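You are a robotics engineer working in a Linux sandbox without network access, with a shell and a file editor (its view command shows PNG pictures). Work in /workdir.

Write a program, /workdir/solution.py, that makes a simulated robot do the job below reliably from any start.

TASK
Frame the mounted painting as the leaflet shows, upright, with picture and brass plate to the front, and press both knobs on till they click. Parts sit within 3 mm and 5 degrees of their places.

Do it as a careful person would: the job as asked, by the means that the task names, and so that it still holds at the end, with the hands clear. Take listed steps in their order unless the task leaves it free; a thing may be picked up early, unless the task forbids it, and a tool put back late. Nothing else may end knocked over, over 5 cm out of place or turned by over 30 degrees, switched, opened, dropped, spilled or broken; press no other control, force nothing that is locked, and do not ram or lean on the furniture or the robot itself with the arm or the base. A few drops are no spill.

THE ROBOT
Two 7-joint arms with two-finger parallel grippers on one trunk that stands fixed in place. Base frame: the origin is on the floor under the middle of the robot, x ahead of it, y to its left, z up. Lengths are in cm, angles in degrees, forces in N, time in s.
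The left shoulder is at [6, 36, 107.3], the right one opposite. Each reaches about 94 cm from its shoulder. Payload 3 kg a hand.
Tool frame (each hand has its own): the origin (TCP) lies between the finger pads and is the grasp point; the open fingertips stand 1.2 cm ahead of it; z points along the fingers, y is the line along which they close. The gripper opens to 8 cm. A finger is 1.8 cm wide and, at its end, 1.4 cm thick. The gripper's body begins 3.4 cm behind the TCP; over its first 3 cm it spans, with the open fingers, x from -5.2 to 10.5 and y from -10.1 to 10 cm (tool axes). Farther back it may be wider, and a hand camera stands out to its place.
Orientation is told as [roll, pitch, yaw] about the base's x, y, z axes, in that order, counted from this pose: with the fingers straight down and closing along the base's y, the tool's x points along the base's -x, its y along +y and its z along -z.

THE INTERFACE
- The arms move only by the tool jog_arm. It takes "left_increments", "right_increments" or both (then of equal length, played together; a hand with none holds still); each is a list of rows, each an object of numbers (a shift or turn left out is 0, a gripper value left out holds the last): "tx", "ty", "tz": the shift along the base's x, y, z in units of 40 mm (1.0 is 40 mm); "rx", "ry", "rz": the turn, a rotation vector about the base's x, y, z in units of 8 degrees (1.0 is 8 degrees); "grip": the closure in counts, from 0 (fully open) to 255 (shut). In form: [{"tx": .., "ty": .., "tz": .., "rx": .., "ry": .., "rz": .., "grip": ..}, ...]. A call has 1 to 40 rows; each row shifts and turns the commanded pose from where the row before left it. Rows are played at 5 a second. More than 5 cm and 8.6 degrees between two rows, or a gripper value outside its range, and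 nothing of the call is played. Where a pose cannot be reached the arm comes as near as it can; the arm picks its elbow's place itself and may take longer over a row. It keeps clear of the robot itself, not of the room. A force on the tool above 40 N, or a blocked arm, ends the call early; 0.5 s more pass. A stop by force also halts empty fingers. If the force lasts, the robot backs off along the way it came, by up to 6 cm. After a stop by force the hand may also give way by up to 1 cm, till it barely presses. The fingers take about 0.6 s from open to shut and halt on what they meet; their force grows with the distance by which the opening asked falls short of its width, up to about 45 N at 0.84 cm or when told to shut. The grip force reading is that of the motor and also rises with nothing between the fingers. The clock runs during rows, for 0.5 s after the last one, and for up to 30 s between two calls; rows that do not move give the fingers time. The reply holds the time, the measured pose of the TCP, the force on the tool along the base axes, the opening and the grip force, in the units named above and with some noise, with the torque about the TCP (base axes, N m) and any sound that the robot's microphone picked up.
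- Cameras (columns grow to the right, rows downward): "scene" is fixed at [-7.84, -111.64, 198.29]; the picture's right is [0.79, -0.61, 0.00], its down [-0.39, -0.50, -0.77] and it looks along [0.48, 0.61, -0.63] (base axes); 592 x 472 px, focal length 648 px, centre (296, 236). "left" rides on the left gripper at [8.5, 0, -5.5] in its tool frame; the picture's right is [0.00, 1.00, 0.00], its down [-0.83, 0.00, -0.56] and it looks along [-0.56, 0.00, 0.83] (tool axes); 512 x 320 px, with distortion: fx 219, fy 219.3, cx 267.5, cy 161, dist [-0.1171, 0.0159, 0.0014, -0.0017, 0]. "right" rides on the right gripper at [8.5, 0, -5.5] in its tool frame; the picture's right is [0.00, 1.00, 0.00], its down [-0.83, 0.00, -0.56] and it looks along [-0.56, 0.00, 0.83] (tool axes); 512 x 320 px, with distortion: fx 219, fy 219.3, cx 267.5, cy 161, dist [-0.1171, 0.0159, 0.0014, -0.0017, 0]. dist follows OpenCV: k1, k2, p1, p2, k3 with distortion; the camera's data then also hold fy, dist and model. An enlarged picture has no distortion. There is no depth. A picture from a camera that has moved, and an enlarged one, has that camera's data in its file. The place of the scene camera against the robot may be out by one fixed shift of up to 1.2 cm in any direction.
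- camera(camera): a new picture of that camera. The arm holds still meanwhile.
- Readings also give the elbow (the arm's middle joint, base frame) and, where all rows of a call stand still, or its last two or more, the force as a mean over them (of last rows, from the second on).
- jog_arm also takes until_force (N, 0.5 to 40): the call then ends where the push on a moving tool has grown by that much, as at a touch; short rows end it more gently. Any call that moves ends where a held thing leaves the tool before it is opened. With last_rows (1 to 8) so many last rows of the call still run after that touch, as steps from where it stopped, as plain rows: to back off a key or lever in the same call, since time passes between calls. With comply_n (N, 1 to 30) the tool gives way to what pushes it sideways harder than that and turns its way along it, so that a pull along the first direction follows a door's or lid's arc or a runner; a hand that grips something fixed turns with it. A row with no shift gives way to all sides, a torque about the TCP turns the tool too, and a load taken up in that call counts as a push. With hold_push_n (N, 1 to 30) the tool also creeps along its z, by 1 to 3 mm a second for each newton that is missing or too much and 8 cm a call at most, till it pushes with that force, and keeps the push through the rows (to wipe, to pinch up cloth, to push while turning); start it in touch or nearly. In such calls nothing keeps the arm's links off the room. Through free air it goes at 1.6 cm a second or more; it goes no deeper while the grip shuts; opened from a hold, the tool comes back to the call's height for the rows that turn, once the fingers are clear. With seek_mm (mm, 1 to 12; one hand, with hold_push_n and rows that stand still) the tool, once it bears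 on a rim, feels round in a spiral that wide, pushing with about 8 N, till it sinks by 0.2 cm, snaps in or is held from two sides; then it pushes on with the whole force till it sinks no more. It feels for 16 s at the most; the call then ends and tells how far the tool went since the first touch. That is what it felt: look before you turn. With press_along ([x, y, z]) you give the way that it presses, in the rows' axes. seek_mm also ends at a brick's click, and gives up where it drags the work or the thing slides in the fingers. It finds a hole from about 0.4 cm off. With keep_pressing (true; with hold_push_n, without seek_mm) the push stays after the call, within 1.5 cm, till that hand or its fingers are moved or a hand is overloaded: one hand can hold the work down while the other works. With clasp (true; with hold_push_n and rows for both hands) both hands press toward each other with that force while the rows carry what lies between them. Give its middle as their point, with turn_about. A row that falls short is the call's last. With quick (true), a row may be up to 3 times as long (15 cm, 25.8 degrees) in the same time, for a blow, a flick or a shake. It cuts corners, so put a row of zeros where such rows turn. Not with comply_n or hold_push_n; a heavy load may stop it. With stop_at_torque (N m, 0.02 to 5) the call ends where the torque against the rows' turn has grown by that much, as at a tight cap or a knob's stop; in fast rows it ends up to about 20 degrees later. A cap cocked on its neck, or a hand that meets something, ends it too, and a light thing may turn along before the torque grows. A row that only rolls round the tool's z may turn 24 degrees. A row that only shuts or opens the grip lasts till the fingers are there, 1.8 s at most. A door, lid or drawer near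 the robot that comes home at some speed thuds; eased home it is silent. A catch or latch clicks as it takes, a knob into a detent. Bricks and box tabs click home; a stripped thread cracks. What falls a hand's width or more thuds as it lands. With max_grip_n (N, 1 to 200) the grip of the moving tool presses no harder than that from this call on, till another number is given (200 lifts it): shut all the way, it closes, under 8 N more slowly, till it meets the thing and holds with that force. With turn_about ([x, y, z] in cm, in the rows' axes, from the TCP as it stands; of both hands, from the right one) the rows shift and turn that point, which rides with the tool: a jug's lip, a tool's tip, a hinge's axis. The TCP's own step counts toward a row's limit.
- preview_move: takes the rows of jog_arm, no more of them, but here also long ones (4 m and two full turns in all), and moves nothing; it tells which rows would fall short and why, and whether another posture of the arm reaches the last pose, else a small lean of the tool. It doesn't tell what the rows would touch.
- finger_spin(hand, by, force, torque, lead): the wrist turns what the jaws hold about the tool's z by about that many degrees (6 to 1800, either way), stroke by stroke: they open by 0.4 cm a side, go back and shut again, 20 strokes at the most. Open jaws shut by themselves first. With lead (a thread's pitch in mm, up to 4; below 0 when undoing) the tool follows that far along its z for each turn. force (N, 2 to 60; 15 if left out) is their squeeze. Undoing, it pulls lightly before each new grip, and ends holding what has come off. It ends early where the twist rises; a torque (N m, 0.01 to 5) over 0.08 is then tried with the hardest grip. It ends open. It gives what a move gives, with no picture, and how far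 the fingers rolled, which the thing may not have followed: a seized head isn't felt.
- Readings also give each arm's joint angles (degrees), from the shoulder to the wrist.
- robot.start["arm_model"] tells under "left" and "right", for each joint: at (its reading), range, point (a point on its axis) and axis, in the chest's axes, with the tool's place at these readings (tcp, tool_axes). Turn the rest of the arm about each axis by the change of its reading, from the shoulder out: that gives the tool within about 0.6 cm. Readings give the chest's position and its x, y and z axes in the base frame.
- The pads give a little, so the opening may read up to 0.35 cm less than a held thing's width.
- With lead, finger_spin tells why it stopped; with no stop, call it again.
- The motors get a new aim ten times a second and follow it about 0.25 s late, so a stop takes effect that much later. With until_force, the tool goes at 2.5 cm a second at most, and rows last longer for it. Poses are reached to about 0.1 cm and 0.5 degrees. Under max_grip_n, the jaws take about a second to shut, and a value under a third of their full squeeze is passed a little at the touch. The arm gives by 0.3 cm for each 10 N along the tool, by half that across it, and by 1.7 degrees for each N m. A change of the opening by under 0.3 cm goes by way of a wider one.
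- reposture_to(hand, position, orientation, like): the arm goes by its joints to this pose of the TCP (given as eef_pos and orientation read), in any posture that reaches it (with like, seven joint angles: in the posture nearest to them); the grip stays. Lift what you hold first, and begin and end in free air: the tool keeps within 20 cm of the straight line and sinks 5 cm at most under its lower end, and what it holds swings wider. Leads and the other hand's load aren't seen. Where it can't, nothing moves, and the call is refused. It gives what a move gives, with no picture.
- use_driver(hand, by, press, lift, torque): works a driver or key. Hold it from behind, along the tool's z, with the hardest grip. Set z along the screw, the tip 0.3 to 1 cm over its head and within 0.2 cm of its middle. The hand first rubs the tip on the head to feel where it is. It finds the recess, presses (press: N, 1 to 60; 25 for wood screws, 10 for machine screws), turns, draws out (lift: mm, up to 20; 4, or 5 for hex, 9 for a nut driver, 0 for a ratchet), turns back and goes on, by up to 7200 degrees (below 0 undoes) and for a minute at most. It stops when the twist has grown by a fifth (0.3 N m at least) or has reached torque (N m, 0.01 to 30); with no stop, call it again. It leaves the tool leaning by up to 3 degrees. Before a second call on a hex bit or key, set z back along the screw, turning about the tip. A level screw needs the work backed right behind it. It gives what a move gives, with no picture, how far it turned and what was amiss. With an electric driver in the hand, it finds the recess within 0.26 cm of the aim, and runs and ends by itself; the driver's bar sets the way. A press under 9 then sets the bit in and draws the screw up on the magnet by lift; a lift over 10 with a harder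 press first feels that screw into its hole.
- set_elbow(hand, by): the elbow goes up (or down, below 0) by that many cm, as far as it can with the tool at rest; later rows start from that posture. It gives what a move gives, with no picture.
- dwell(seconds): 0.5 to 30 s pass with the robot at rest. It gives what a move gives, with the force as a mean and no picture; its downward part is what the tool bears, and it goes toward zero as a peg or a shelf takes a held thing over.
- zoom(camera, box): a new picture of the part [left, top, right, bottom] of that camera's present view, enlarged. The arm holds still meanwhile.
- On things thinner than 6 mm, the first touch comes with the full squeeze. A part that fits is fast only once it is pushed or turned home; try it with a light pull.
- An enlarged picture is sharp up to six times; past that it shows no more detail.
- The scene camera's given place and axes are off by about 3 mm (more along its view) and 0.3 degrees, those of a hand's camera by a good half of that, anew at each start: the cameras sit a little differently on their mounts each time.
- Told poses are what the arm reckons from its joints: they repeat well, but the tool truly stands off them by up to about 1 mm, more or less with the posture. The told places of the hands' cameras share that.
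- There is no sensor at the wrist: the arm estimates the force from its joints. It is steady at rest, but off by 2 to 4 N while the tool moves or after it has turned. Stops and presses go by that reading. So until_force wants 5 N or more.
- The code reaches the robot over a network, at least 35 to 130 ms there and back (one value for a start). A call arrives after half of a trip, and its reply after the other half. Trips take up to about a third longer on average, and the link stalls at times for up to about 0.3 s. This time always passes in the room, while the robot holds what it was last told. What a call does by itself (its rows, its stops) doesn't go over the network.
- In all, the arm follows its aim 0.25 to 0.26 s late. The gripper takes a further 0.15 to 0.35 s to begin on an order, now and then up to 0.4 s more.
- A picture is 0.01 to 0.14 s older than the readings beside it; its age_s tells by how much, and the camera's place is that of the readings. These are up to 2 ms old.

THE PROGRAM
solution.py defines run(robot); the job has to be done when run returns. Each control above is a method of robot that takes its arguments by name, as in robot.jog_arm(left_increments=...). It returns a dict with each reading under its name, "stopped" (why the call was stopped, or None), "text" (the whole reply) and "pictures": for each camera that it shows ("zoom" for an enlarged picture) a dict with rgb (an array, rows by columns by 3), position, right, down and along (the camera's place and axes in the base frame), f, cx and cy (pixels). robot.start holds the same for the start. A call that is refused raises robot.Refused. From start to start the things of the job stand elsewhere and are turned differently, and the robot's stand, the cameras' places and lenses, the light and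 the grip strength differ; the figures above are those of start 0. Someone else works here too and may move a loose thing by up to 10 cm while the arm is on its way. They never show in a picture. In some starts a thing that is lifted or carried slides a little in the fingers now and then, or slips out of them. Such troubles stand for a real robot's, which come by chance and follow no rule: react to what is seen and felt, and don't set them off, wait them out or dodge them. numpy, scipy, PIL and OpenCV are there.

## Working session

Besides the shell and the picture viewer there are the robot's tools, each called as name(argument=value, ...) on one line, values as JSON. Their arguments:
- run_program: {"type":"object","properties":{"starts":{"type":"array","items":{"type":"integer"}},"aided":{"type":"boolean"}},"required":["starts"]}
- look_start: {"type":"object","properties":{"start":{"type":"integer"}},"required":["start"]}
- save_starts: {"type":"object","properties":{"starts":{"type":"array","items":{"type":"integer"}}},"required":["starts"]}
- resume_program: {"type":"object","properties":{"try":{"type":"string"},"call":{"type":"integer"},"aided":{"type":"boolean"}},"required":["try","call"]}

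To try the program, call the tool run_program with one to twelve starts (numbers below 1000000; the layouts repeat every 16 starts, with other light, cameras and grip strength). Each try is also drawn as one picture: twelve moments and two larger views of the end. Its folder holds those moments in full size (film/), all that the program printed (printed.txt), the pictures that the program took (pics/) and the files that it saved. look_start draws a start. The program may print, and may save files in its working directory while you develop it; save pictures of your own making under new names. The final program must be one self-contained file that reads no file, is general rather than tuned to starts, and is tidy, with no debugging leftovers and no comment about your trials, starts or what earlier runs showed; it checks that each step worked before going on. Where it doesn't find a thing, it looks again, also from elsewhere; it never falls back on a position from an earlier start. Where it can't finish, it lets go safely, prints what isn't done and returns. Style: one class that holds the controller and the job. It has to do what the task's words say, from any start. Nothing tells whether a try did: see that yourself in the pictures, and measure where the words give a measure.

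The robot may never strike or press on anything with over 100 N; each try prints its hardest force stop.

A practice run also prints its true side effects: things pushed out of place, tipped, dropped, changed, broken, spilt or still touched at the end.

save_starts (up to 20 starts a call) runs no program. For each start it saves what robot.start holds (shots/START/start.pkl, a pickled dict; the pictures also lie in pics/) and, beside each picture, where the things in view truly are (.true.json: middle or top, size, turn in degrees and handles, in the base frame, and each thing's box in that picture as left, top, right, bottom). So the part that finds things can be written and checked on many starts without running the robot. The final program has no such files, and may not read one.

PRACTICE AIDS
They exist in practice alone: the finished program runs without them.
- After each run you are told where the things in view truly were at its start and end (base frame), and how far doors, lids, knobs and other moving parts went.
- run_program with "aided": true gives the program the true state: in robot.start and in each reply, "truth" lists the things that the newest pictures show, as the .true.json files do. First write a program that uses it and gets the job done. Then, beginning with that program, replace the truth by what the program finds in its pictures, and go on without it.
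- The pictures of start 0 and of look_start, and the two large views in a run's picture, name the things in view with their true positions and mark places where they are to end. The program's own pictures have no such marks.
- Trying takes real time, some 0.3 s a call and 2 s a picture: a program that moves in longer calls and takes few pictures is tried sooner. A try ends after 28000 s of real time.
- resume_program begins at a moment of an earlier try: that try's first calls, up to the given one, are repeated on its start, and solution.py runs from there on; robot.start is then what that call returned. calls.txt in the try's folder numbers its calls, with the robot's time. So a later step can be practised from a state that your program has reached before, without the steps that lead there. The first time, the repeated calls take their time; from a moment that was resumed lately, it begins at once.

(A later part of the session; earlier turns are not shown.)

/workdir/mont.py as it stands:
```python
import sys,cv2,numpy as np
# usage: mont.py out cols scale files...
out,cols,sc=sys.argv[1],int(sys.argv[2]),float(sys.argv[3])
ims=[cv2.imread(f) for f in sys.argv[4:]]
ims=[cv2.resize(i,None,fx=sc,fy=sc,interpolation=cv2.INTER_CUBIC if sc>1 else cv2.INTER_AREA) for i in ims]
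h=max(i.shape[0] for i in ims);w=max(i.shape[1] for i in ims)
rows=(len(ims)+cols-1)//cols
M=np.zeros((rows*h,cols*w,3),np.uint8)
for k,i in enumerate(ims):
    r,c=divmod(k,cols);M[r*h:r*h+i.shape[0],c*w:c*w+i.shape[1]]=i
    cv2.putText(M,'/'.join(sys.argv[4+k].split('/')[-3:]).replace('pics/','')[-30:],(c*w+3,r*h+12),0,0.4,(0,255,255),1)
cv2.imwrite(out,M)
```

run_program(starts=[49,51,63,64,65,66,67,68,69,70,71,72])

```text
start 49: the program ran to its end; ended at 1732 s after 730 calls; force stops 0; side effects: none; picture: runs/021_start49/film.png
truly, at the start (base frame, cm): frame plinth middle [77.9, -19.0, 76.2], turned -92.0 degrees; grooved post middle [70.6, 2.7, 76.6], turned -117.0 degrees; grooved post middle [71.7, -36.6, 76.6], turned -98.0 degrees; clear pane middle [76.4, -55.0, 84.5], turned -93.0 degrees; window mount middle [72.0, 16.9, 84.5], turned -65.0 degrees; mounted painting middle [91.5, -26.3, 84.5], turned -99.0 degrees; backing board middle [86.8, 10.1, 84.5], turned -97.0 degrees; top rail middle [62.9, -14.8, 75.7], turned -94.0 degrees; brass knob middle [68.3, -11.7, 76.1], turned -103.0 degrees; brass knob middle [69.9, -17.0, 76.1], turned -98.0 degrees; slotted block middle [71.8, 16.8, 76.3], turned -65.0 degrees; slotted block middle [86.6, 10.1, 76.3], turned -97.0 degrees
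truly, at the end (base frame, cm): frame plinth middle [64.2, -6.2, 76.2], turned -91.0 degrees; grooved post middle [72.0, 28.0, 76.6], turned -117.0 degrees; grooved post middle [71.7, -36.6, 76.6], turned -98.0 degrees; clear pane middle [76.4, -55.0, 84.5], turned -93.0 degrees; window mount middle [72.0, 16.9, 84.5], turned -65.0 degrees; mounted painting middle [91.5, -26.3, 84.5], turned -99.0 degrees; backing board middle [86.8, 10.1, 84.5], turned -97.0 degrees; top rail middle [62.1, -25.8, 77.3], turned -68.0 degrees; brass knob middle [69.5, -34.1, 76.0], turned -99.0 degrees; brass knob middle [59.1, -14.2, 76.1], turned 22.0 degrees
Not done: the post is not in its place; the post is not in its place; the board is not in its place; the painting is not in its place; the mount is not in its place; the pane is not in its place; the rail is not in its place; the knob is not in its place; the knob is not in its place.
[75 156s] TROUBLE the rail slipped out of the right hand ['park', 'travel', '<genexpr>', 'swing', 'check_loads']
[180 380s] TROUBLE the knob is not where it was ['park', 'park', 'refind', 'hush', 'refind']
[213 465s] TROUBLE the rail is not where it was ['hush', 'examine', 'refind', 'hush', 'refind']
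[287 639s] TROUBLE the rail is not where it was ['hush', 'examine', 'refind', 'hush', 'refind']
[317 708s] TROUBLE the rail is not where it was ['hush', 'examine', 'refind', 'hush', 'refind']
[365 818s] TROUBLE the rail is not where it was ['hush', 'examine', 'refind', 'hush', 'refind']
[435 989s] TROUBLE the rail is not where it was ['hush', 'examine', 'refind', 'hush', 'refind']
[504 1175s] TROUBLE the rail is not where it was ['hush', 'examine', 'refind', 'hush', 'refind']
[535 1251s] TROUBLE the rail is not where it was ['hush', 'examine', 'refind', 'hush', 'refind']
[584 1359s] TROUBLE the rail is not where it was ['hush', 'examine', 'refind', 'hush', 'refind']
[654 1545s] TROUBLE the rail is not where it was ['hush', 'examine', 'refind', 'hush', 'refind']
[728 1728s] TROUBLE the plinth is not where it was ['place_plinth', 'drag', 'refind', 'hush', 'refind']
 undone ['post', 'post', 'board', 'painting', 'mount', 'pane', 'rail', 'knob', 'knob'] []

start 51: the program ran to its end; ended at 1812 s after 1082 calls; force stops 0; side effects: none; picture: runs/021_start51/film.png
truly, at the start (base frame, cm): frame plinth middle [81.8, -17.7, 76.2], turned -105.0 degrees; grooved post middle [70.9, 2.6, 76.6], turned -87.0 degrees; grooved post middle [76.2, -32.9, 76.6], turned -91.0 degrees; clear pane middle [65.6, -41.2, 84.5], turned -128.0 degrees; window mount middle [75.7, 13.2, 84.5], turned -84.0 degrees; mounted painting middle [84.7, -45.2, 84.5], turned -120.0 degrees; backing board middle [88.5, 6.1, 84.5], turned -76.0 degrees; top rail middle [63.8, -17.1, 75.7], turned -94.0 degrees; brass knob middle [70.5, -14.0, 76.1], turned -78.0 degrees; brass knob middle [72.0, -24.3, 76.1], turned -93.0 degrees; slotted block middle [65.7, -41.2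, 76.3], turned -128.0 degrees; slotted block middle [75.6, 13.2, 76.3], turned -84.0 degrees; slotted block middle [84.6, -45.1, 76.3], turned -120.0 degrees
truly, at the end (base frame, cm): frame plinth middle [64.4, -6.6, 76.2], turned -92.0 degrees; grooved post middle [64.7, 0.4, 86.6], turned -92.0 degrees; grooved post middle [64.1, -13.5, 86.6], turned 88.0 degrees; clear pane middle [63.4, -6.5, 86.3], turned -92.0 degrees; window mount middle [64.1, -6.5, 86.3], turned -92.0 degrees; mounted painting middle [64.7, -6.6, 86.3], turned -92.0 degrees; backing board middle [65.3, -6.5, 86.3], turned -92.0 degrees; top rail middle [64.3, -6.6, 96.0], turned -92.0 degrees; brass knob middle [73.9, -53.6, 76.2], turned -128.0 degrees; brass knob middle [64.1, -13.5, 97.8], turned -40.0 degrees; slotted block middle [65.8, -41.1, 76.3], turned -128.0 degrees; slotted block middle [84.5, -45.0, 76.3], turned -121.0 degrees
[267 472s] TROUBLE the right arm finds no free way ['install', 'install', 'present', 'look_at', 'travel']
[538 893s] TROUBLE the knob slipped out of the right hand ['present', 'fetch', 'pick', 'glide', 'check_loads']
[615 1029s] TROUBLE the knob slipped out of the right hand ['park', 'park', 'pick', 'glide', 'check_loads']
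[690 1155s] NOTE ['heard: thud']
[691 1156s] TROUBLE the knob slipped out of the right hand ['present', 'travel', '<genexpr>', 'swing', 'check_loads']
[734 1234s] TROUBLE the knob slipped out of the right hand ['park', 'travel', '<genexpr>', 'swing', 'check_loads']
[783 1321s] TROUBLE the knob doesn't lie as it seemed to ['park', 'park', 'pick', 'grip', 'grip']
[820 1379s] TROUBLE the knob doesn't lie as it seemed to ['park', 'park', 'pick', 'grip', 'grip']
[857 1439s] TROUBLE the knob doesn't lie as it seemed to ['park', 'park', 'pick', 'grip', 'grip']
[889 1490s] TROUBLE the knob doesn't lie as it seemed to ['park', 'park', 'pick', 'grip', 'grip']
[925 1554s] TROUBLE the knob doesn't lie as it seemed to ['park', 'park', 'pick', 'grip', 'grip']
[964 1622s] TROUBLE the fingers missed the knob ['park', 'park', 'pick', 'grip', 'grip']
[1001 1682s] TROUBLE the knob doesn't lie as it seemed to ['park', 'park', 'pick', 'grip', 'grip']
[1038 1742s] TROUBLE the knob doesn't lie as it seemed to ['park', 'park', 'pick', 'grip', 'grip']
[1080 1812s] TROUBLE the fingers missed the knob ['park', 'park', 'pick', 'grip', 'grip']
 undone ['knob'] []

start 63: the program ran to its end; ended at 1138 s after 718 calls; force stops 0; side effects: none; picture: runs/021_start63/film.png
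truly, at the start (base frame, cm): frame plinth middle [77.2, -16.1, 76.2], turned -86.0 degrees; grooved post middle [74.2, 3.5, 76.6], turned -87.0 degrees; grooved post middle [68.7, -31.6, 76.6], turned -89.0 degrees; clear pane middle [72.9, -51.6, 84.5], turned -101.0 degrees; window mount middle [73.7, 16.2, 84.5], turned -55.0 degrees; mounted painting middle [83.5, -44.6, 84.5], turned -115.0 degrees; backing board middle [92.3, 8.6, 84.5], turned -80.0 degrees; top rail middle [61.0, -16.4, 75.7], turned -97.0 degrees; brass knob middle [69.1, -9.5, 76.1], turned -71.0 degrees; brass knob middle [68.3, -17.9, 76.1], turned -85.0 degrees; slotted block middle [73.5, 16.1, 76.3], turned -55.0 degrees; slotted block middle [92.2, 8.5, 76.3], turned -80.0 degrees; slotted block middle [73.0, -51.6, 76.3], turned -101.0 degrees; slotted block middle [83.3, -44.6, 76.3], turned -115.0 degrees
truly, at the end (base frame, cm): frame plinth middle [64.5, -6.0, 76.2], turned -90.0 degrees; grooved post middle [64.5, 1.0, 86.6], turned -90.0 degrees; grooved post middle [64.5, -12.9, 86.6], turned 91.0 degrees; clear pane middle [63.6, -5.9, 86.3], turned -90.0 degrees; window mount middle [64.2, -5.9, 86.3], turned -90.0 degrees; mounted painting middle [64.8, -6.0, 86.3], turned -90.0 degrees; backing board middle [65.5, -5.9, 86.3], turned -90.0 degrees; top rail middle [64.5, -6.0, 96.0], turned -90.0 degrees; brass knob middle [64.5, 1.0, 97.8], turned -161.0 degrees; brass knob middle [64.5, -12.9, 97.8], turned -19.0 degrees
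The painting is framed.
[91 175s] TROUBLE the fingers missed the post ['park', 'park', 'pick', 'grip', 'grip']
[299 527s] NOTE arms 4.2 [6, 2] [  5.9 -33.3  16.3 145.5 -19.1  44.2  10.3] [ 34.6  46.    8.8  61.3  -6.8  73.3 -47.2] ['right hand out of reach, approached as
[299 527s] TROUBLE the right arm finds no free way ['install', 'install', 'present', 'look_at', 'travel']
[321 592s] NOTE arms 4.2 [6, 2] [  5.8 -33.2  16.2 145.5 -18.8  43.9  10.1] [ 34.6  46.    8.8  61.3  -6.8  73.3 -47.2] ['right hand out of reach, approached as
[321 592s] TROUBLE the right arm finds no free way ['install', 'install', 'present', 'look_at', 'travel']
[556 917s] TROUBLE the rail slipped out of the right hand ['present', 'travel', '<genexpr>', 'swing', 'check_loads']
 undone [] []

start 64: the program ran to its end; ended at 1866 s after 1142 calls; force stops 0; side effects: none; picture: runs/021_start64/film.png
truly, at the start (base frame, cm): frame plinth middle [83.1, -18.1, 76.2], turned -72.0 degrees; grooved post middle [82.2, -0.5, 76.6], turned -97.0 degrees; grooved post middle [75.9, -32.7, 76.6], turned -90.0 degrees; clear pane middle [68.7, -47.7, 84.5], turned -103.0 degrees; window mount middle [74.9, 18.5, 84.5], turned -85.0 degrees; mounted painting middle [84.6, -40.3, 84.5], turned -90.0 degrees; backing board middle [89.9, 10.3, 84.5], turned -100.0 degrees; top rail middle [61.5, -14.6, 75.7], turned -101.0 degrees; brass knob middle [68.2, -11.0, 76.1], turned -82.0 degrees; brass knob middle [72.3, -21.7, 76.1], turned -74.0 degrees; slotted block middle [68.9, -47.7, 76.3], turned -103.0 degrees; slotted block middle [84.4, -40.3, 76.3], turned -90.0 degrees; slotted block middle [74.7, 18.5, 76.3], turned -85.0 degrees
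truly, at the end (base frame, cm): frame plinth middle [64.0, -5.9, 76.2], turned -90.0 degrees; grooved post middle [64.0, 1.0, 86.6], turned -90.0 degrees; grooved post middle [63.9, -12.9, 86.6], turned 90.0 degrees; clear pane middle [68.7, -47.7, 84.5], turned -103.0 degrees; window mount middle [66.1, -1.5, 86.3], turned -95.0 degrees; mounted painting middle [64.4, -5.9, 86.3], turned -90.0 degrees; backing board middle [64.9, -5.9, 86.3], turned -90.0 degrees; top rail middle [60.1, -36.0, 75.7], turned -81.0 degrees; brass knob middle [62.1, 14.1, 76.1], turned -81.0 degrees; brass knob middle [64.0, -60.0, 76.1], turned -74.0 degrees
Not done: the mount is not in its place; the pane is not in its place; the rail is not in its place; the knob is not in its place; the knob is not in its place.
[401 608s] NOTE ['heard: thud', 'stopped (left hand): the held thing left the tool; the commanded pose is now the measured one']
[402 610s] TROUBLE the mount slipped out of the left hand ['present', 'travel', '<genexpr>', 'swing', 'check_loads']
[474 736s] TROUBLE the mount is nowhere to be seen []
[540 849s] TROUBLE the mount is nowhere to be seen []
[603 954s] TROUBLE the mount is nowhere to be seen []
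[664 1059s] TROUBLE the mount is nowhere to be seen []
[723 1160s] TROUBLE the mount is nowhere to be seen []
[785 1262s] TROUBLE the mount is nowhere to be seen []
[846 1368s] TROUBLE the mount is nowhere to be seen []
[905 1466s] TROUBLE the mount is nowhere to be seen []
[963 1565s] TROUBLE the mount is nowhere to be seen []
[1021 1658s] TROUBLE the mount is nowhere to be seen []
[1083 1767s] TROUBLE the mount is nowhere to be seen []
[1142 1866s] TROUBLE the mount is nowhere to be seen []
 undone ['mount', 'pane', 'rail', 'knob', 'knob'] []

start 65: the program ran to its end; ended at 868 s after 579 calls; force stops 0; side effects: none; picture: runs/021_start65/film.png
truly, at the start (base frame, cm): frame plinth middle [77.9, -19.0, 76.2], turned -92.0 degrees; grooved post middle [70.6, 2.7, 76.6], turned -117.0 degrees; grooved post middle [71.7, -36.6, 76.6], turned -98.0 degrees; clear pane middle [76.4, -55.0, 84.5], turned -93.0 degrees; window mount middle [72.0, 16.9, 84.5], turned -65.0 degrees; mounted painting middle [91.5, -26.3, 84.5], turned -99.0 degrees; backing board middle [86.8, 10.1, 84.5], turned -97.0 degrees; top rail middle [62.9, -14.8, 75.7], turned -94.0 degrees; brass knob middle [68.3, -11.7, 76.1], turned -103.0 degrees; brass knob middle [69.9, -17.0, 76.1], turned -98.0 degrees; slotted block middle [71.8, 16.8, 76.3], turned -65.0 degrees; slotted block middle [86.6, 10.1, 76.3], turned -97.0 degrees
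truly, at the end (base frame, cm): frame plinth middle [64.1, -6.1, 76.2], turned -90.0 degrees; grooved post middle [64.2, 0.8, 86.6], turned -90.0 degrees; grooved post middle [64.1, -13.0, 86.6], turned 90.0 degrees; clear pane middle [63.1, -6.0, 86.3], turned -90.0 degrees; window mount middle [63.8, -6.1, 86.3], turned -90.0 degrees; mounted painting middle [64.4, -6.1, 86.3], turned -90.0 degrees; backing board middle [65.1, -6.1, 86.3], turned -90.0 degrees; top rail middle [64.1, -6.1, 96.0], turned -90.0 degrees; brass knob middle [64.2, 0.8, 97.8], turned -13.0 degrees; brass knob middle [64.1, -13.0, 97.8], turned -12.0 degrees
The painting is framed.
 undone [] []

start 66: the program ran to its end; ended at 848 s after 462 calls; force stops 0; side effects: none; picture: runs/021_start66/film.png
truly, at the start (base frame, cm): frame plinth middle [80.0, -16.7, 76.2], turned -103.0 degrees; grooved post middle [76.3, -1.7, 76.6], turned -88.0 degrees; grooved post middle [77.9, -33.1, 76.6], turned -97.0 degrees; clear pane middle [67.9, -46.3, 84.5], turned -112.0 degrees; window mount middle [67.1, 13.9, 84.5], turned -93.0 degrees; mounted painting middle [84.1, -45.2, 84.5], turned -67.0 degrees; backing board middle [87.5, 6.7, 84.5], turned -96.0 degrees; top rail middle [60.4, -17.6, 75.7], turned -104.0 degrees; brass knob middle [70.6, -6.9, 76.1], turned -87.0 degrees; brass knob middle [67.7, -12.8, 76.1], turned -61.0 degrees; slotted block middle [68.1, -46.3, 76.3], turned -112.0 degrees; slotted block middle [66.9, 13.9, 76.3], turned -93.0 degrees; slotted block middle [84.0, -45.3, 76.3], turned -67.0 degrees
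truly, at the end (base frame, cm): frame plinth middle [80.0, -16.7, 76.2], turned -103.0 degrees; grooved post middle [66.2, -62.1, 76.6], turned -133.0 degrees; grooved post middle [74.3, -32.0, 76.6], turned -98.0 degrees; clear pane middle [74.5, -49.6, 84.5], turned -113.0 degrees; window mount middle [67.1, 13.9, 84.5], turned -93.0 degrees; mounted painting middle [84.1, -45.2, 84.5], turned -67.0 degrees; backing board middle [87.5, 6.7, 84.5], turned -96.0 degrees; top rail middle [60.0, -40.0, 75.7], turned -83.0 degrees; brass knob middle [68.0, -37.9, 76.1], turned 3.0 degrees; brass knob middle [63.8, -32.7, 76.0], turned -22.0 degrees
Not done: the post is not in its place; the post is not in its place; the board is not in its place; the painting is not in its place; the mount is not in its place; the pane is not in its place; the rail is not in its place; the knob is not in its place; the knob is not in its place.
[117 217s] TROUBLE the knob is not where it was ['park', 'park', 'refind', 'hush', 'refind']
[177 316s] TROUBLE no hand can get at the rail ['park', 'park', 'pick', 'grip', 'grip']
[212 376s] TROUBLE no hand can get at the rail ['park', 'park', 'pick', 'grip', 'grip']
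[236 416s] TROUBLE no hand can get at the rail ['park', 'park', 'pick', 'grip', 'grip']
[256 455s] TROUBLE no hand can get at the rail ['park', 'park', 'pick', 'grip', 'grip']
[276 489s] TROUBLE no hand can get at the rail ['park', 'park', 'pick', 'grip', 'grip']
[340 620s] TROUBLE no hand can get at the rail ['park', 'park', 'pick', 'grip', 'grip']
[363 658s] TROUBLE no hand can get at the rail ['park', 'park', 'pick', 'grip', 'grip']
[383 699s] TROUBLE no hand can get at the rail ['park', 'park', 'pick', 'grip', 'grip']
[413 763s] TROUBLE no hand can get at the rail ['park', 'park', 'pick', 'grip', 'grip']
[440 806s] TROUBLE no hand can get at the rail ['park', 'park', 'pick', 'grip', 'grip']
[462 848s] TROUBLE no hand can get at the rail ['park', 'park', 'pick', 'grip', 'grip']
 undone ['post', 'post', 'board', 'painting', 'mount', 'pane', 'rail', 'knob', 'knob'] []

start 67: the program ran to its end; ended at 1243 s after 789 calls; force stops 0; side effects: fr glazing is still touched; picture: runs/021_start67/film.png
truly, at the start (base frame, cm): frame plinth middle [81.8, -17.7, 76.2], turned -105.0 degrees; grooved post middle [70.9, 2.6, 76.6], turned -87.0 degrees; grooved post middle [76.2, -32.9, 76.6], turned -91.0 degrees; clear pane middle [65.6, -41.2, 84.5], turned -128.0 degrees; window mount middle [75.7, 13.2, 84.5], turned -84.0 degrees; mounted painting middle [84.7, -45.2, 84.5], turned -120.0 degrees; backing board middle [88.5, 6.1, 84.5], turned -76.0 degrees; top rail middle [63.8, -17.1, 75.7], turned -94.0 degrees; brass knob middle [70.5, -14.0, 76.1], turned -78.0 degrees; brass knob middle [72.0, -24.3, 76.1], turned -93.0 degrees; slotted block middle [65.7, -41.2, 76.3], turned -128.0 degrees; slotted block middle [75.6,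 13.2, 76.3], turned -84.0 degrees; slotted block middle [84.6, -45.1, 76.3], turned -120.0 degrees
truly, at the end (base frame, cm): frame plinth middle [64.0, -7.1, 76.2], turned -91.0 degrees; grooved post middle [64.1, 0.2, 86.6], turned -91.0 degrees; grooved post middle [63.9, -14.2, 86.6], turned 89.0 degrees; clear pane middle [63.0, -6.5, 93.1], turned -91.0 degrees; window mount middle [63.6, -7.1, 86.3], turned -91.0 degrees; mounted painting middle [64.4, -7.1, 86.3], turned -91.0 degrees; backing board middle [65.0, -7.1, 86.3], turned -91.0 degrees; top rail middle [60.0, -28.2, 75.7], turned -94.0 degrees; brass knob middle [78.0, -58.0, 76.1], turned -76.0 degrees; brass knob middle [63.6, 10.2, 76.1], turned -86.0 degrees; slotted block middle [75.5, 13.2, 76.3], turned -83.0 degrees; slotted block middle [87.4, 5.8, 76.3], turned -76.0 degrees; slotted block middle [65.7, -41.4, 76.3], turned -127.0 degrees
[117 214s] NOTE ['heard: thud', 'stopped (right hand): the held thing left the tool; the commanded pose is now the measured one']
[118 215s] TROUBLE the knob slipped out of the right hand ['park', 'travel', '<genexpr>', 'swing', 'check_loads']
[177 324s] TROUBLE the knob doesn't lie as it seemed to ['park', 'park', 'pick', 'grip', 'grip']
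[539 884s]    m0539_093_pane_best 0.94 [-0.18 -0.01 -2.05  0.01  0.17 -0.01] NOTE slid
[553 898s]    m0553_098_pane_best 0.91 [-0.14 -0.01 -1.86  0.01  0.23 -0.01] NOTE slid
[566 910s]    m0566_103_pane_best 0.91 [-0.13 -0.01 -2.11  0.01 -0.12 -0.02] NOTE slid
[579 923s]    m0579_108_pane_best 0.86 [-0.11 -0.   -2.11  0.   -3.9  -0.  ] NOTE slid
[592 936s]    m0592_113_pane_best 0.74 [-0.12  0.   -1.76 -0.    1.76  0.  ] NOTE slid
[598 940s]    m0598_116_pane_best 0.89 [-0.02  0.   -0.89  0.   -4.61 -0.  ] NOTE slid
[614 955s]    m0614_120_pane_best 0.78 [-0.16 -0.   -2.12  0.    7.31  0.  ] NOTE slid
[634 970s] TROUBLE the pane can't be brought over its place ['install', 'install', 'start_in', 'close_in']
[651 1006s] TROUBLE the hands find no way to pass the pane ['install', 'present', 'fetch', 'hand_over', 'meet']
[664 1028s] TROUBLE the hands find no way to pass the pane ['install', 'present', 'fetch', 'hand_over', 'meet']
[678 1049s] TROUBLE the hands find no way to pass the pane ['install', 'present', 'fetch', 'hand_over', 'meet']
[692 1072s] TROUBLE the hands find no way to pass the pane ['install', 'present', 'fetch', 'hand_over', 'meet']
[706 1095s] TROUBLE the hands find no way to pass the pane ['install', 'present', 'fetch', 'hand_over', 'meet']
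[721 1123s] TROUBLE the hands find no way to pass the pane ['install', 'present', 'fetch', 'hand_over', 'meet']
[734 1143s] TROUBLE the hands find no way to pass the pane ['install', 'present', 'fetch', 'hand_over', 'meet']
[751 1170s] TROUBLE the hands find no way to pass the pane ['install', 'present', 'fetch', 'hand_over', 'meet']
[761 1187s] TROUBLE the hands find no way to pass the pane ['install', 'present', 'fetch', 'hand_over', 'meet']
[776 1217s] TROUBLE the hands find no way to pass the pane ['install', 'present', 'fetch', 'hand_over', 'meet']
[789 1243s] TROUBLE the hands find no way to pass the pane ['install', 'present', 'fetch', 'hand_over', 'meet']
 undone ['pane', 'rail', 'knob', 'knob'] []

start 68: the program ran to its end; ended at 969 s after 614 calls; force stops 0; side effects: none; picture: runs/021_start68/film.png
truly, at the start (base frame, cm): frame plinth middle [79.8, -15.3, 76.2], turned -103.0 degrees; grooved post middle [74.3, -1.4, 76.6], turned -91.0 degrees; grooved post middle [76.4, -30.7, 76.6], turned -95.0 degrees; clear pane middle [77.7, -42.9, 84.5], turned -87.0 degrees; window mount middle [71.5, 9.4, 84.5], turned -130.0 degrees; mounted painting middle [86.3, -42.4, 84.5], turned -86.0 degrees; backing board middle [89.0, 6.3, 84.5], turned -97.0 degrees; top rail middle [60.4, -24.8, 75.7], turned -95.0 degrees; brass knob middle [67.5, -11.5, 76.1], turned -115.0 degrees; brass knob middle [69.3, -22.5, 76.1], turned -87.0 degrees; slotted block middle [71.4, 9.5, 76.3], turned -130.0 degrees; slotted block middle [88.8, 6.3, 76.3], turned -97.0 degrees
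truly, at the end (base frame, cm): frame plinth middle [64.2, -7.8, 76.2], turned -90.0 degrees; grooved post middle [64.2, -0.9, 86.6], turned -90.0 degrees; grooved post middle [64.2, -14.7, 86.6], turned 90.0 degrees; clear pane middle [63.2, -7.8, 86.3], turned -90.0 degrees; window mount middle [63.8, -7.8, 86.3], turned -90.0 degrees; mounted painting middle [64.6, -7.8, 86.3], turned -90.0 degrees; backing board middle [65.2, -7.8, 86.3], turned -90.0 degrees; top rail middle [64.2, -7.8, 96.0], turned -90.0 degrees; brass knob middle [64.2, -0.9, 97.8], turned 138.0 degrees; brass knob middle [64.2, -14.7, 97.8], turned -124.0 degrees
The painting is framed.
[110 208s] NOTE ['heard: thud']
[111 209s] TROUBLE the knob slipped out of the right hand ['park', 'travel', '<genexpr>', 'swing', 'check_loads']
 undone [] []

start 69: the program ran to its end; ended at 875 s after 566 calls; force stops 0; side effects: none; picture: runs/021_start69/film.png
truly, at the start (base frame, cm): frame plinth middle [80.0, -16.2, 76.2], turned -81.0 degrees; grooved post middle [75.9, -0.7, 76.6], turned -90.0 degrees; grooved post middle [69.5, -34.0, 76.6], turned -110.0 degrees; clear pane middle [82.1, -56.3, 84.5], turned -61.0 degrees; window mount middle [76.6, 24.7, 84.5], turned -116.0 degrees; mounted painting middle [87.6, -42.7, 84.5], turned -108.0 degrees; backing board middle [86.5, 7.3, 84.5], turned -88.0 degrees; top rail middle [60.2, -13.2, 75.7], turned -98.0 degrees; brass knob middle [67.1, -13.0, 76.1], turned -73.0 degrees; brass knob middle [67.5, -21.1, 76.1], turned -71.0 degrees; slotted block middle [76.4, 24.8, 76.3], turned -116.0 degrees; slotted block middle [86.3, 7.3, 76.3], turned -88.0 degrees; slotted block middle [87.5, -42.7, 76.3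], turned -108.0 degrees; slotted block middle [82.2, -56.2, 76.3], turned -61.0 degrees
truly, at the end (base frame, cm): frame plinth middle [64.6, -6.3, 76.2], turned -92.0 degrees; grooved post middle [64.8, 0.6, 86.6], turned -92.0 degrees; grooved post middle [64.3, -13.2, 86.6], turned 88.0 degrees; clear pane middle [63.6, -6.3, 86.3], turned -92.0 degrees; window mount middle [64.2, -6.3, 86.3], turned -92.0 degrees; mounted painting middle [64.9, -6.3, 86.3], turned -92.0 degrees; backing board middle [65.5, -6.4, 86.3], turned -92.0 degrees; top rail middle [64.6, -6.4, 96.0], turned -92.0 degrees; brass knob middle [64.8, 0.6, 97.8], turned -7.0 degrees; brass knob middle [64.3, -13.2, 97.8], turned -15.0 degrees
The painting is framed.
[330 544s]    m0330_058_painting_best 0.97 [ 0.1  -0.01  1.1   0.01  0.12 -0.  ] NOTE slid
[425 674s]    m0425_082_pane_best 0.98 [-0.04 -0.01  2.23  0.01 -0.57 -0.  ] NOTE slid
 undone [] []

start 70: the program ran to its end; ended at 916 s after 611 calls; force stops 0; side effects: none; picture: runs/021_start70/film.png
truly, at the start (base frame, cm): frame plinth middle [80.7, -16.3, 76.2], turned -78.0 degrees; grooved post middle [75.9, -0.7, 76.6], turned -90.0 degrees; grooved post middle [73.9, -36.0, 76.6], turned -91.0 degrees; clear pane middle [78.0, -54.2, 84.5], turned -77.0 degrees; window mount middle [65.7, 9.5, 84.5], turned -118.0 degrees; mounted painting middle [95.5, -34.2, 84.5], turned -121.0 degrees; backing board middle [84.7, 6.9, 84.5], turned -104.0 degrees; top rail middle [62.0, -13.3, 75.7], turned -70.0 degrees; brass knob middle [71.2, -7.5, 76.1], turned -76.0 degrees; brass knob middle [70.7, -18.7, 76.1], turned -87.0 degrees; slotted block middle [65.5, 9.6, 76.3], turned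 -118.0 degrees; slotted block middle [84.6, 6.9, 76.3], turned -104.0 degrees
truly, at the end (base frame, cm): frame plinth middle [65.1, -9.5, 76.2], turned -90.0 degrees; grooved post middle [65.1, -16.4, 86.6], turned 90.0 degrees; grooved post middle [65.1, -2.6, 86.6], turned -90.0 degrees; clear pane middle [64.1, -9.5, 86.3], turned -90.0 degrees; window mount middle [64.8, -9.5, 86.3], turned -90.0 degrees; mounted painting middle [65.5, -9.5, 86.3], turned -90.0 degrees; backing board middle [66.1, -9.5, 86.3], turned -90.0 degrees; top rail middle [65.1, -9.4, 96.0], turned -90.0 degrees; brass knob middle [65.1, -2.6, 97.8], turned -164.0 degrees; brass knob middle [65.1, -16.4, 97.8], turned -97.0 degrees
The painting is framed.
 undone [] []

start 71: the program ran to its end; ended at 995 s after 595 calls; force stops 0; side effects: none; picture: runs/021_start71/film.png
truly, at the start (base frame, cm): frame plinth middle [82.9, -15.2, 76.2], turned -115.0 degrees; grooved post middle [75.9, -0.7, 76.6], turned -90.0 degrees; grooved post middle [70.6, -33.5, 76.6], turned -79.0 degrees; clear pane middle [66.0, -50.2, 84.5], turned -93.0 degrees; window mount middle [72.4, 15.2, 84.5], turned -124.0 degrees; mounted painting middle [93.0, -38.6, 84.5], turned -68.0 degrees; backing board middle [85.1, 7.3, 84.5], turned -77.0 degrees; top rail middle [60.6, -18.6, 75.7], turned -82.0 degrees; brass knob middle [71.2, -11.0, 76.1], turned -69.0 degrees; brass knob middle [70.8, -21.2, 76.1], turned -82.0 degrees; slotted block middle [72.3, 15.3, 76.3], turned -124.0 degrees; slotted block middle [66.1, -50.2, 76.3], turned -93.0 degrees; slotted block middle [84.9, 7.3, 76.3], turned -77.0 degrees
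truly, at the end (base frame, cm): frame plinth middle [65.1, -6.1, 76.2], turned -93.0 degrees; grooved post middle [65.5, 0.8, 86.6], turned -93.0 degrees; grooved post middle [64.7, -13.0, 86.6], turned 87.0 degrees; clear pane middle [64.1, -6.1, 86.3], turned -93.0 degrees; window mount middle [64.8, -6.1, 86.3], turned -93.0 degrees; mounted painting middle [65.3, -6.2, 86.3], turned -93.0 degrees; backing board middle [66.0, -6.1, 86.3], turned -93.0 degrees; top rail middle [65.1, -6.2, 96.0], turned -93.0 degrees; brass knob middle [64.7, -13.0, 97.8], turned -58.0 degrees; brass knob middle [65.5, 0.8, 97.8], turned 7.0 degrees
The painting is framed.
[75 150s] TROUBLE the rail is not where it was ['grip', 'grip', 'refind', 'hush', 'refind']
 undone [] []

start 72: the program ran to its end; ended at 983 s after 649 calls; force stops 0; side effects: none; picture: runs/021_start72/film.png
truly, at the start (base frame, cm): frame plinth middle [79.6, -14.7, 76.2], turned -106.0 degrees; grooved post middle [77.2, -0.6, 76.6], turned -89.0 degrees; grooved post middle [70.0, -30.9, 76.6], turned -87.0 degrees; clear pane middle [65.1, -42.4, 84.5], turned -126.0 degrees; window mount middle [66.5, 22.0, 84.5], turned -88.0 degrees; mounted painting middle [82.5, -43.1, 84.5], turned -92.0 degrees; backing board middle [84.8, 8.9, 84.5], turned -66.0 degrees; top rail middle [60.1, -17.3, 75.7], turned -92.0 degrees; brass knob middle [67.9, -8.2, 76.1], turned -119.0 degrees; brass knob middle [68.1, -15.3, 76.1], turned -82.0 degrees; slotted block middle [66.4, 22.0, 76.3], turned -88.0 degrees; slotted block middle [84.7, 8.8, 76.3], turned -66.0 degrees; slotted block middle [65.3, -42.4, 76.3], turned -126.0 degrees
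truly, at the end (base frame, cm): frame plinth middle [65.3, -6.5, 76.2], turned -87.0 degrees; grooved post middle [64.9, 0.5, 86.6], turned -87.0 degrees; grooved post middle [65.7, -13.4, 86.6], turned 93.0 degrees; clear pane middle [64.3, -6.5, 86.3], turned -87.0 degrees; window mount middle [64.9, -6.5, 86.3], turned -87.0 degrees; mounted painting middle [65.6, -6.4, 86.3], turned -87.0 degrees; backing board middle [66.2, -6.4, 86.3], turned -87.0 degrees; top rail middle [65.2, -6.4, 96.0], turned -87.0 degrees; brass knob middle [65.7, -13.4, 97.8], turned -176.0 degrees; brass knob middle [64.9, 0.5, 97.8], turned -46.0 degrees
The painting is framed.
[93 178s] TROUBLE the post is not where it was ['grip', 'grip', 'refind', 'hush', 'refind']
 undone [] []
```

```bash
cd /workdir/runs/021_start67; ../../dev/lg 021 67 520 542 200; python3 ../../mont.py /tmp/a.png 1 1 m05[23]*_pane_best.jpg m0553_098_pane_best.jpg
```

```text
[521 868s] m0521_089_pane_best 0.99 [-0.18 -0.01 0.13 0.02 0.58 -0.01] 
[521 868s] fit m0521_090_pane [('pane', 0.99, 103, ([ 0. , -0.11, -0. , 0.44, -0.01, 0.01])), ('plinth', 0.89, 531, ([-0.06, 0.18, -0.06, 0.05, 0.03, 0.11]))] [([-0.15, -0.06, 0.01, 0.04, -0.13, -0.09
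[523 871s] jog right {'uf': 8} [63.1, -6.18, 111.96] F [1.3, 0.6, 0.5] w 0.16 []
[526 871s] m0526_091_pane_best 0.83 [-0.1 -0.01 0.02 0.01 0.35 -0.01] 
[526 871s] fit m0526_092_pane [('pane', 0.82, 114, ([ 0. , -0.12, -0.02, 0.63, -0.01, 0. ])), ('plinth', 0.89, 529, ([ 0.02, 0.01, -0.02, 0.1 , 0.03, -0.18]))] [([-0.17, -0.07, 0.02, 0.14, -0.19, -0.1
[534 879s] settled 8 miss [ 0.06 0.01 -0.36] [-0.16 -0.23 -0.27]
[535 881s] jog right {'uf': 6} [63.09, -6.79, 111.14] F [0.0, -0.6, 1.4] w 0.16 []
[536 884s] jog right {'uf': 8} [63.17, -6.18, 110.44] F [0.4, -1.5, -2.8] w 0.16 []
[539 884s] m0539_093_pane_best 0.94 [-0.18 -0.01 -2.05 0.01 0.17 -0.01] NOTE slid
[539 884s] fit m0539_094_pane [('pane', 0.95, 91, ([-0. , -0.14, -0.04, 0.27, -0.01, 0. ])), ('plinth', 0.89, 525, ([ 0.02, -0.01, -0.02, 0.06, 0.01, 0.07]))] [([-0.13, -0.09, 0.03, 0.14, -0.16, -0.16
[539 884s] fit m0539_095_post [('post', 0.87, 88, ([ 0.03, 0.02, -0. , 0.04, -0.09, -0.79])), ('post', 0.88, 82, ([ 0. , 0.04, -0. , 0.19, -0.05, -1.82]))] 
[539 884s] TAP pane right [0. 0.] OUT depth -1.17 foot [-0.02 -0.07] [ 0.09 0.18 -0.03]
[542 888s] jog right {'uf': 8} [63.16, -6.04, 110.02] F [-0.8, -0.4, 3.0] w 0.16 []
```

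View /tmp/a.png

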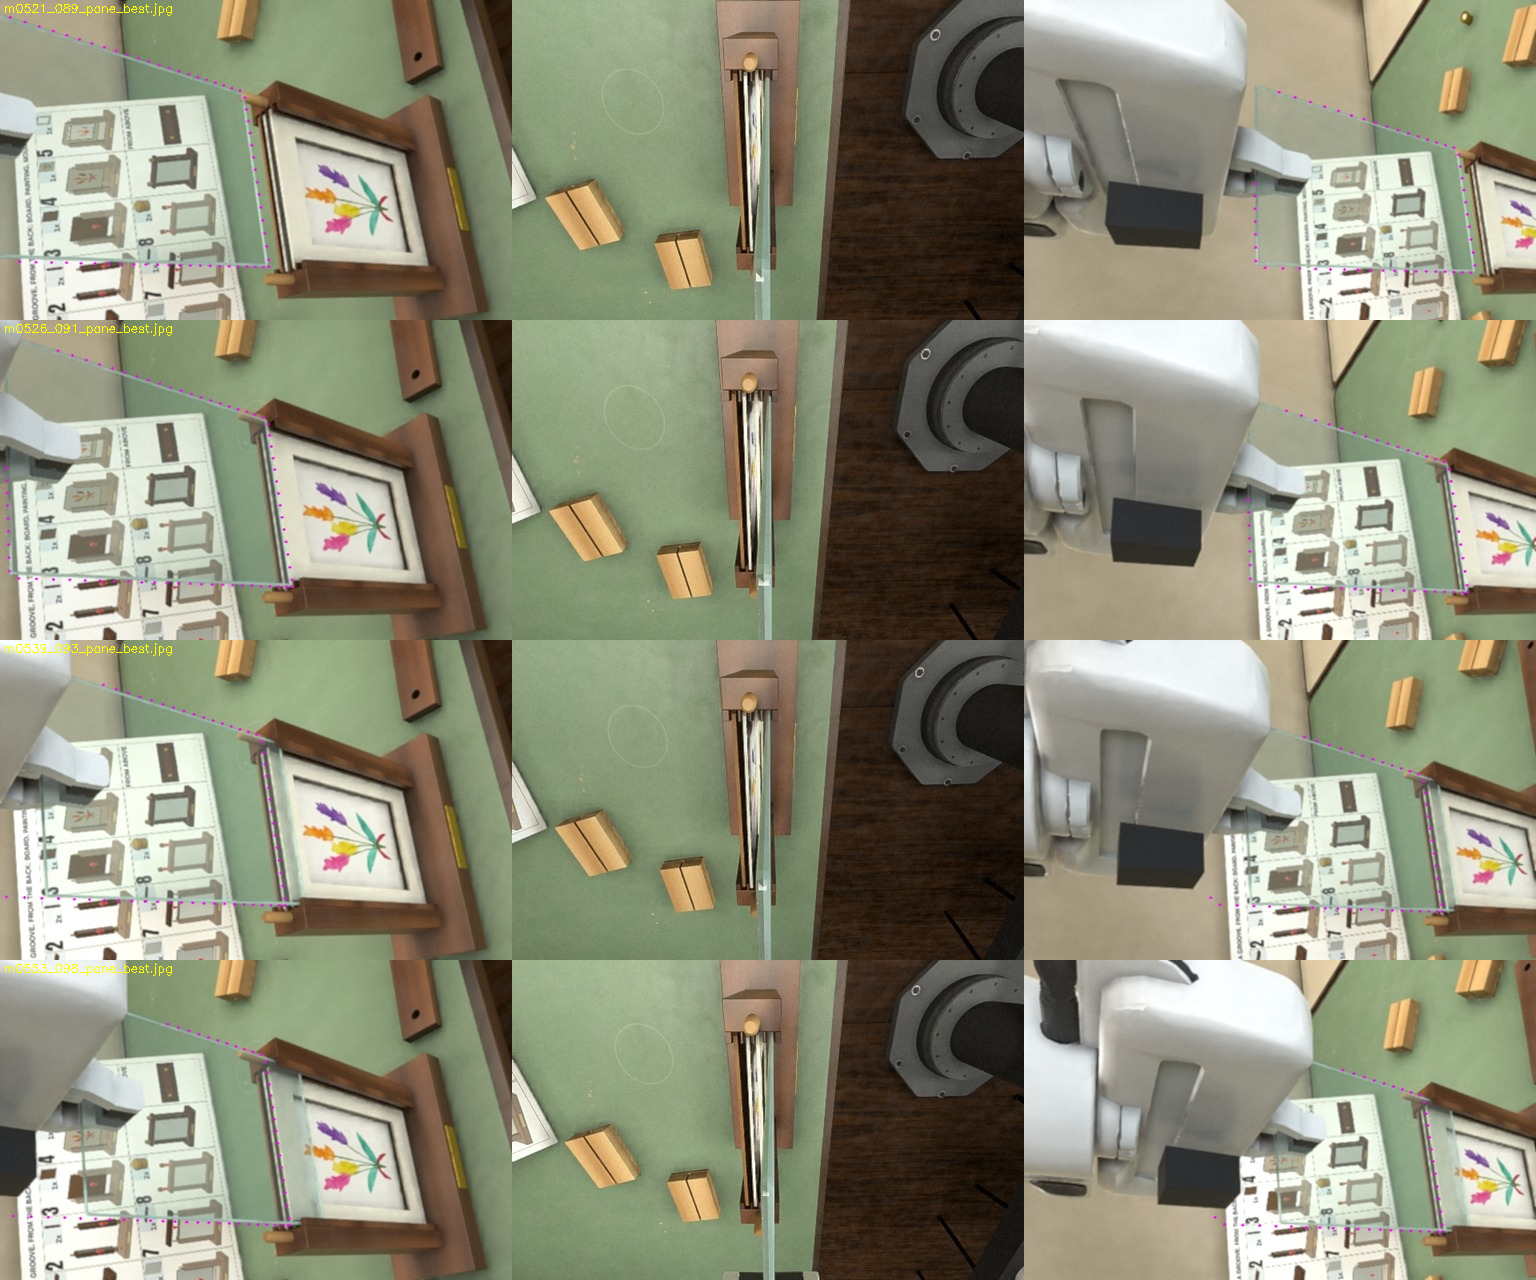

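```bash
cd /workdir/dev; ./lg 021 64 385 420 200 | head -20; grep -n "^39[0-9] \|^40[0-3] " ../runs/021_start64/calls.txt | tr '\n' ' '; ./lg 021 66 100 180 260 | grep -v "still\|jog" | head -40
```

```text
[385 583s] fit m0385_071_plinth [('plinth', 0.96, 366, ([-0.02, -0.01, -0.01, -0.1 , -0.08, 0.07]))] [([ 0.05, -0.02, 0.11, 0.15, 0.14, 0.04])]
[385 583s] m0385_072_painting_best 1.08 [ 0.02 -0. 0.15 0.02 0.25 -0.04] 
[385 583s] seat painting [1.08 0.15]
[385 583s] === install mount
[385 583s] grip mount left (0, 0) [ 0. 0. 15.9] 1.0
[393 595s] m0393_073_mount_refind 0.95 [ 0.05 0.01 -0. -0.06 0.16 0.27] up 1.0
[395 599s] jog left {'uf': 9} [71.1, 18.57, 91.73] F [0.9, 0.2, 1.4] w 3.24 []
[396 599s] m0396_074_mount_still 0.84 106 [-0. 0.03 -0. 0. 0.05 0.19]
[397 600s] hold left mount at [ 0. 0. 15.98] z [ 0. 0. -1.] w 0.14 tool [71.11 18.57 91.73] q [ 9. 32. 7. 95. -4. 54. -68.]
[401 608s] rep left {} [63.16, -5.89, 120.18] F [0.4, -1.0, 1.8] w 0.0 ['heard: thud', 'stopped (left hand): the held thing left the tool; the commanded pose is now the measured one']
[401 608s] NOTE ['heard: thud', 'stopped (left hand): the held thing left the tool; the commanded pose is now the measured one']
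[402 610s] TROUBLE the mount slipped out of the left hand ['present', 'travel', '<genexpr>', 'swing', 'check_loads']
390:390 591.5 s reposture_to 391:391 593.2 s reposture_to 392:392 595.0 s reposture_to 393:393 595.0 s zoom 394:394 595.9 s jog_arm 395:395 599.3 s jog_arm 396:396 599.3 s zoom 397:397 600.5 s jog_arm 398:398 602.9 s jog_arm 399:399 604.8 s jog_arm 400:400 606.4 s reposture_to 401:401 608.4 s reposture_to 402:402 609.5 s jog_arm 403:403 611.1 s reposture_to [101 191s] m0101_014_post_refind 0.99 [-0.01 -0.02 0. 0. 0. -0.03] up 0.0
[101 191s] parked [ 65.99 -62.02 76.6 ]
[101 191s] === park knob [ 67.78 -12.74 76.1 ]
[101 191s] grip knob right (0, 0) [0. 0. 1.55] 0.2
[106 200s] m0106_015_knob_refind 0.88 [-0.09 -0.13 -0. 0. 0. 2.2 ] up 1.0
[110 207s] hold right knob at [-0.01 0. 1.49] z [ 0. -0. -1.] w 2.04 tool [ 67.69 -12.86 76.49] q [ 11. 46. 10. 100. -13. 35. -120.]
[117 217s] m0117_017_knob_refind 0.06 [ 0. 0. 0. -0. 0. -0.] up 1.0
[117 217s] TROUBLE the knob is not where it was ['park', 'park', 'refind', 'hush', 'refind']
[144 263s] SURVEY 15 [('leaflet', [104.0, -15.2, 88.2]), ('plinth', [80.0, -16.7, 76.2]), ('pane', [67.9, -46.3, 84.5]), ('mount', [67.1, 13.9, 84.5]), ('board', [87.6, 6.8, 84.5]), ('painting', [84.2, -45.4, 84.5]), ('rail', [59.9, -32.1, 75.7]), ('post', [65
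[151 277s] m0151_018_knob_refind 0.51 [ 0.59 0.9 0.96 76.24 71.41 -100.47] up 0.1
[151 277s] examined knob [ 63.84 -32.56 76.03] turned 145 up 0.1 [0.99, 0.98, 0.98, 0.69, 0.71, 0.96]
[151 277s] === park rail [ 59.89 -32.13 75.71]
[151 277s] grip rail right (0, 0) [0. 4. 1.7] 2.6
[154 281s] m0154_019_rail_refind 0.93 [ 0.14 0.07 0. -0. 0. 0.02] up 1.0
[158 288s] hold right rail at [0. 4.01 1.67] z [-0. 0. -1.] w 3.55 tool [ 59.56 -28.08 76.68] q [ 9. 31. -1. 127. 1. 21. -89.]
[165 297s] m0165_021_rail_refind 0.88 [ 0.04 0.05 0. -0. 0. 0.04] up 1.0
[165 297s] parked [ 60.04 -39.95 75.71]
[165 297s] === park knob [ 63.84 -32.56 76.03]
[165 297s] === slide pane [ 67.87 -46.32 84.49]
[165 297s] grip pane right (0, 0) [ 0. 0. 15.9] 0.1
[170 305s] m0170_022_pane_refind 0.97 [ 0.15 0.28 0. -0.07 -0.17 0.06] up 1.0
[174 311s] hold right pane at [ 0. 0.01 15.85] z [ 0. -0. -1.] w 0.18 tool [ 67.89 -45.98 91.44] q [ -4. 24. -5. 111. 2. 45. -78.]
[177 316s] slid [ 71.57 -47.78 84.6 ] -22.500174533013826
[177 316s] === park rail [ 60.04 -39.95 75.71]
[177 316s] TROUBLE no hand can get at the rail ['park', 'park', 'pick', 'grip', 'grip']
```

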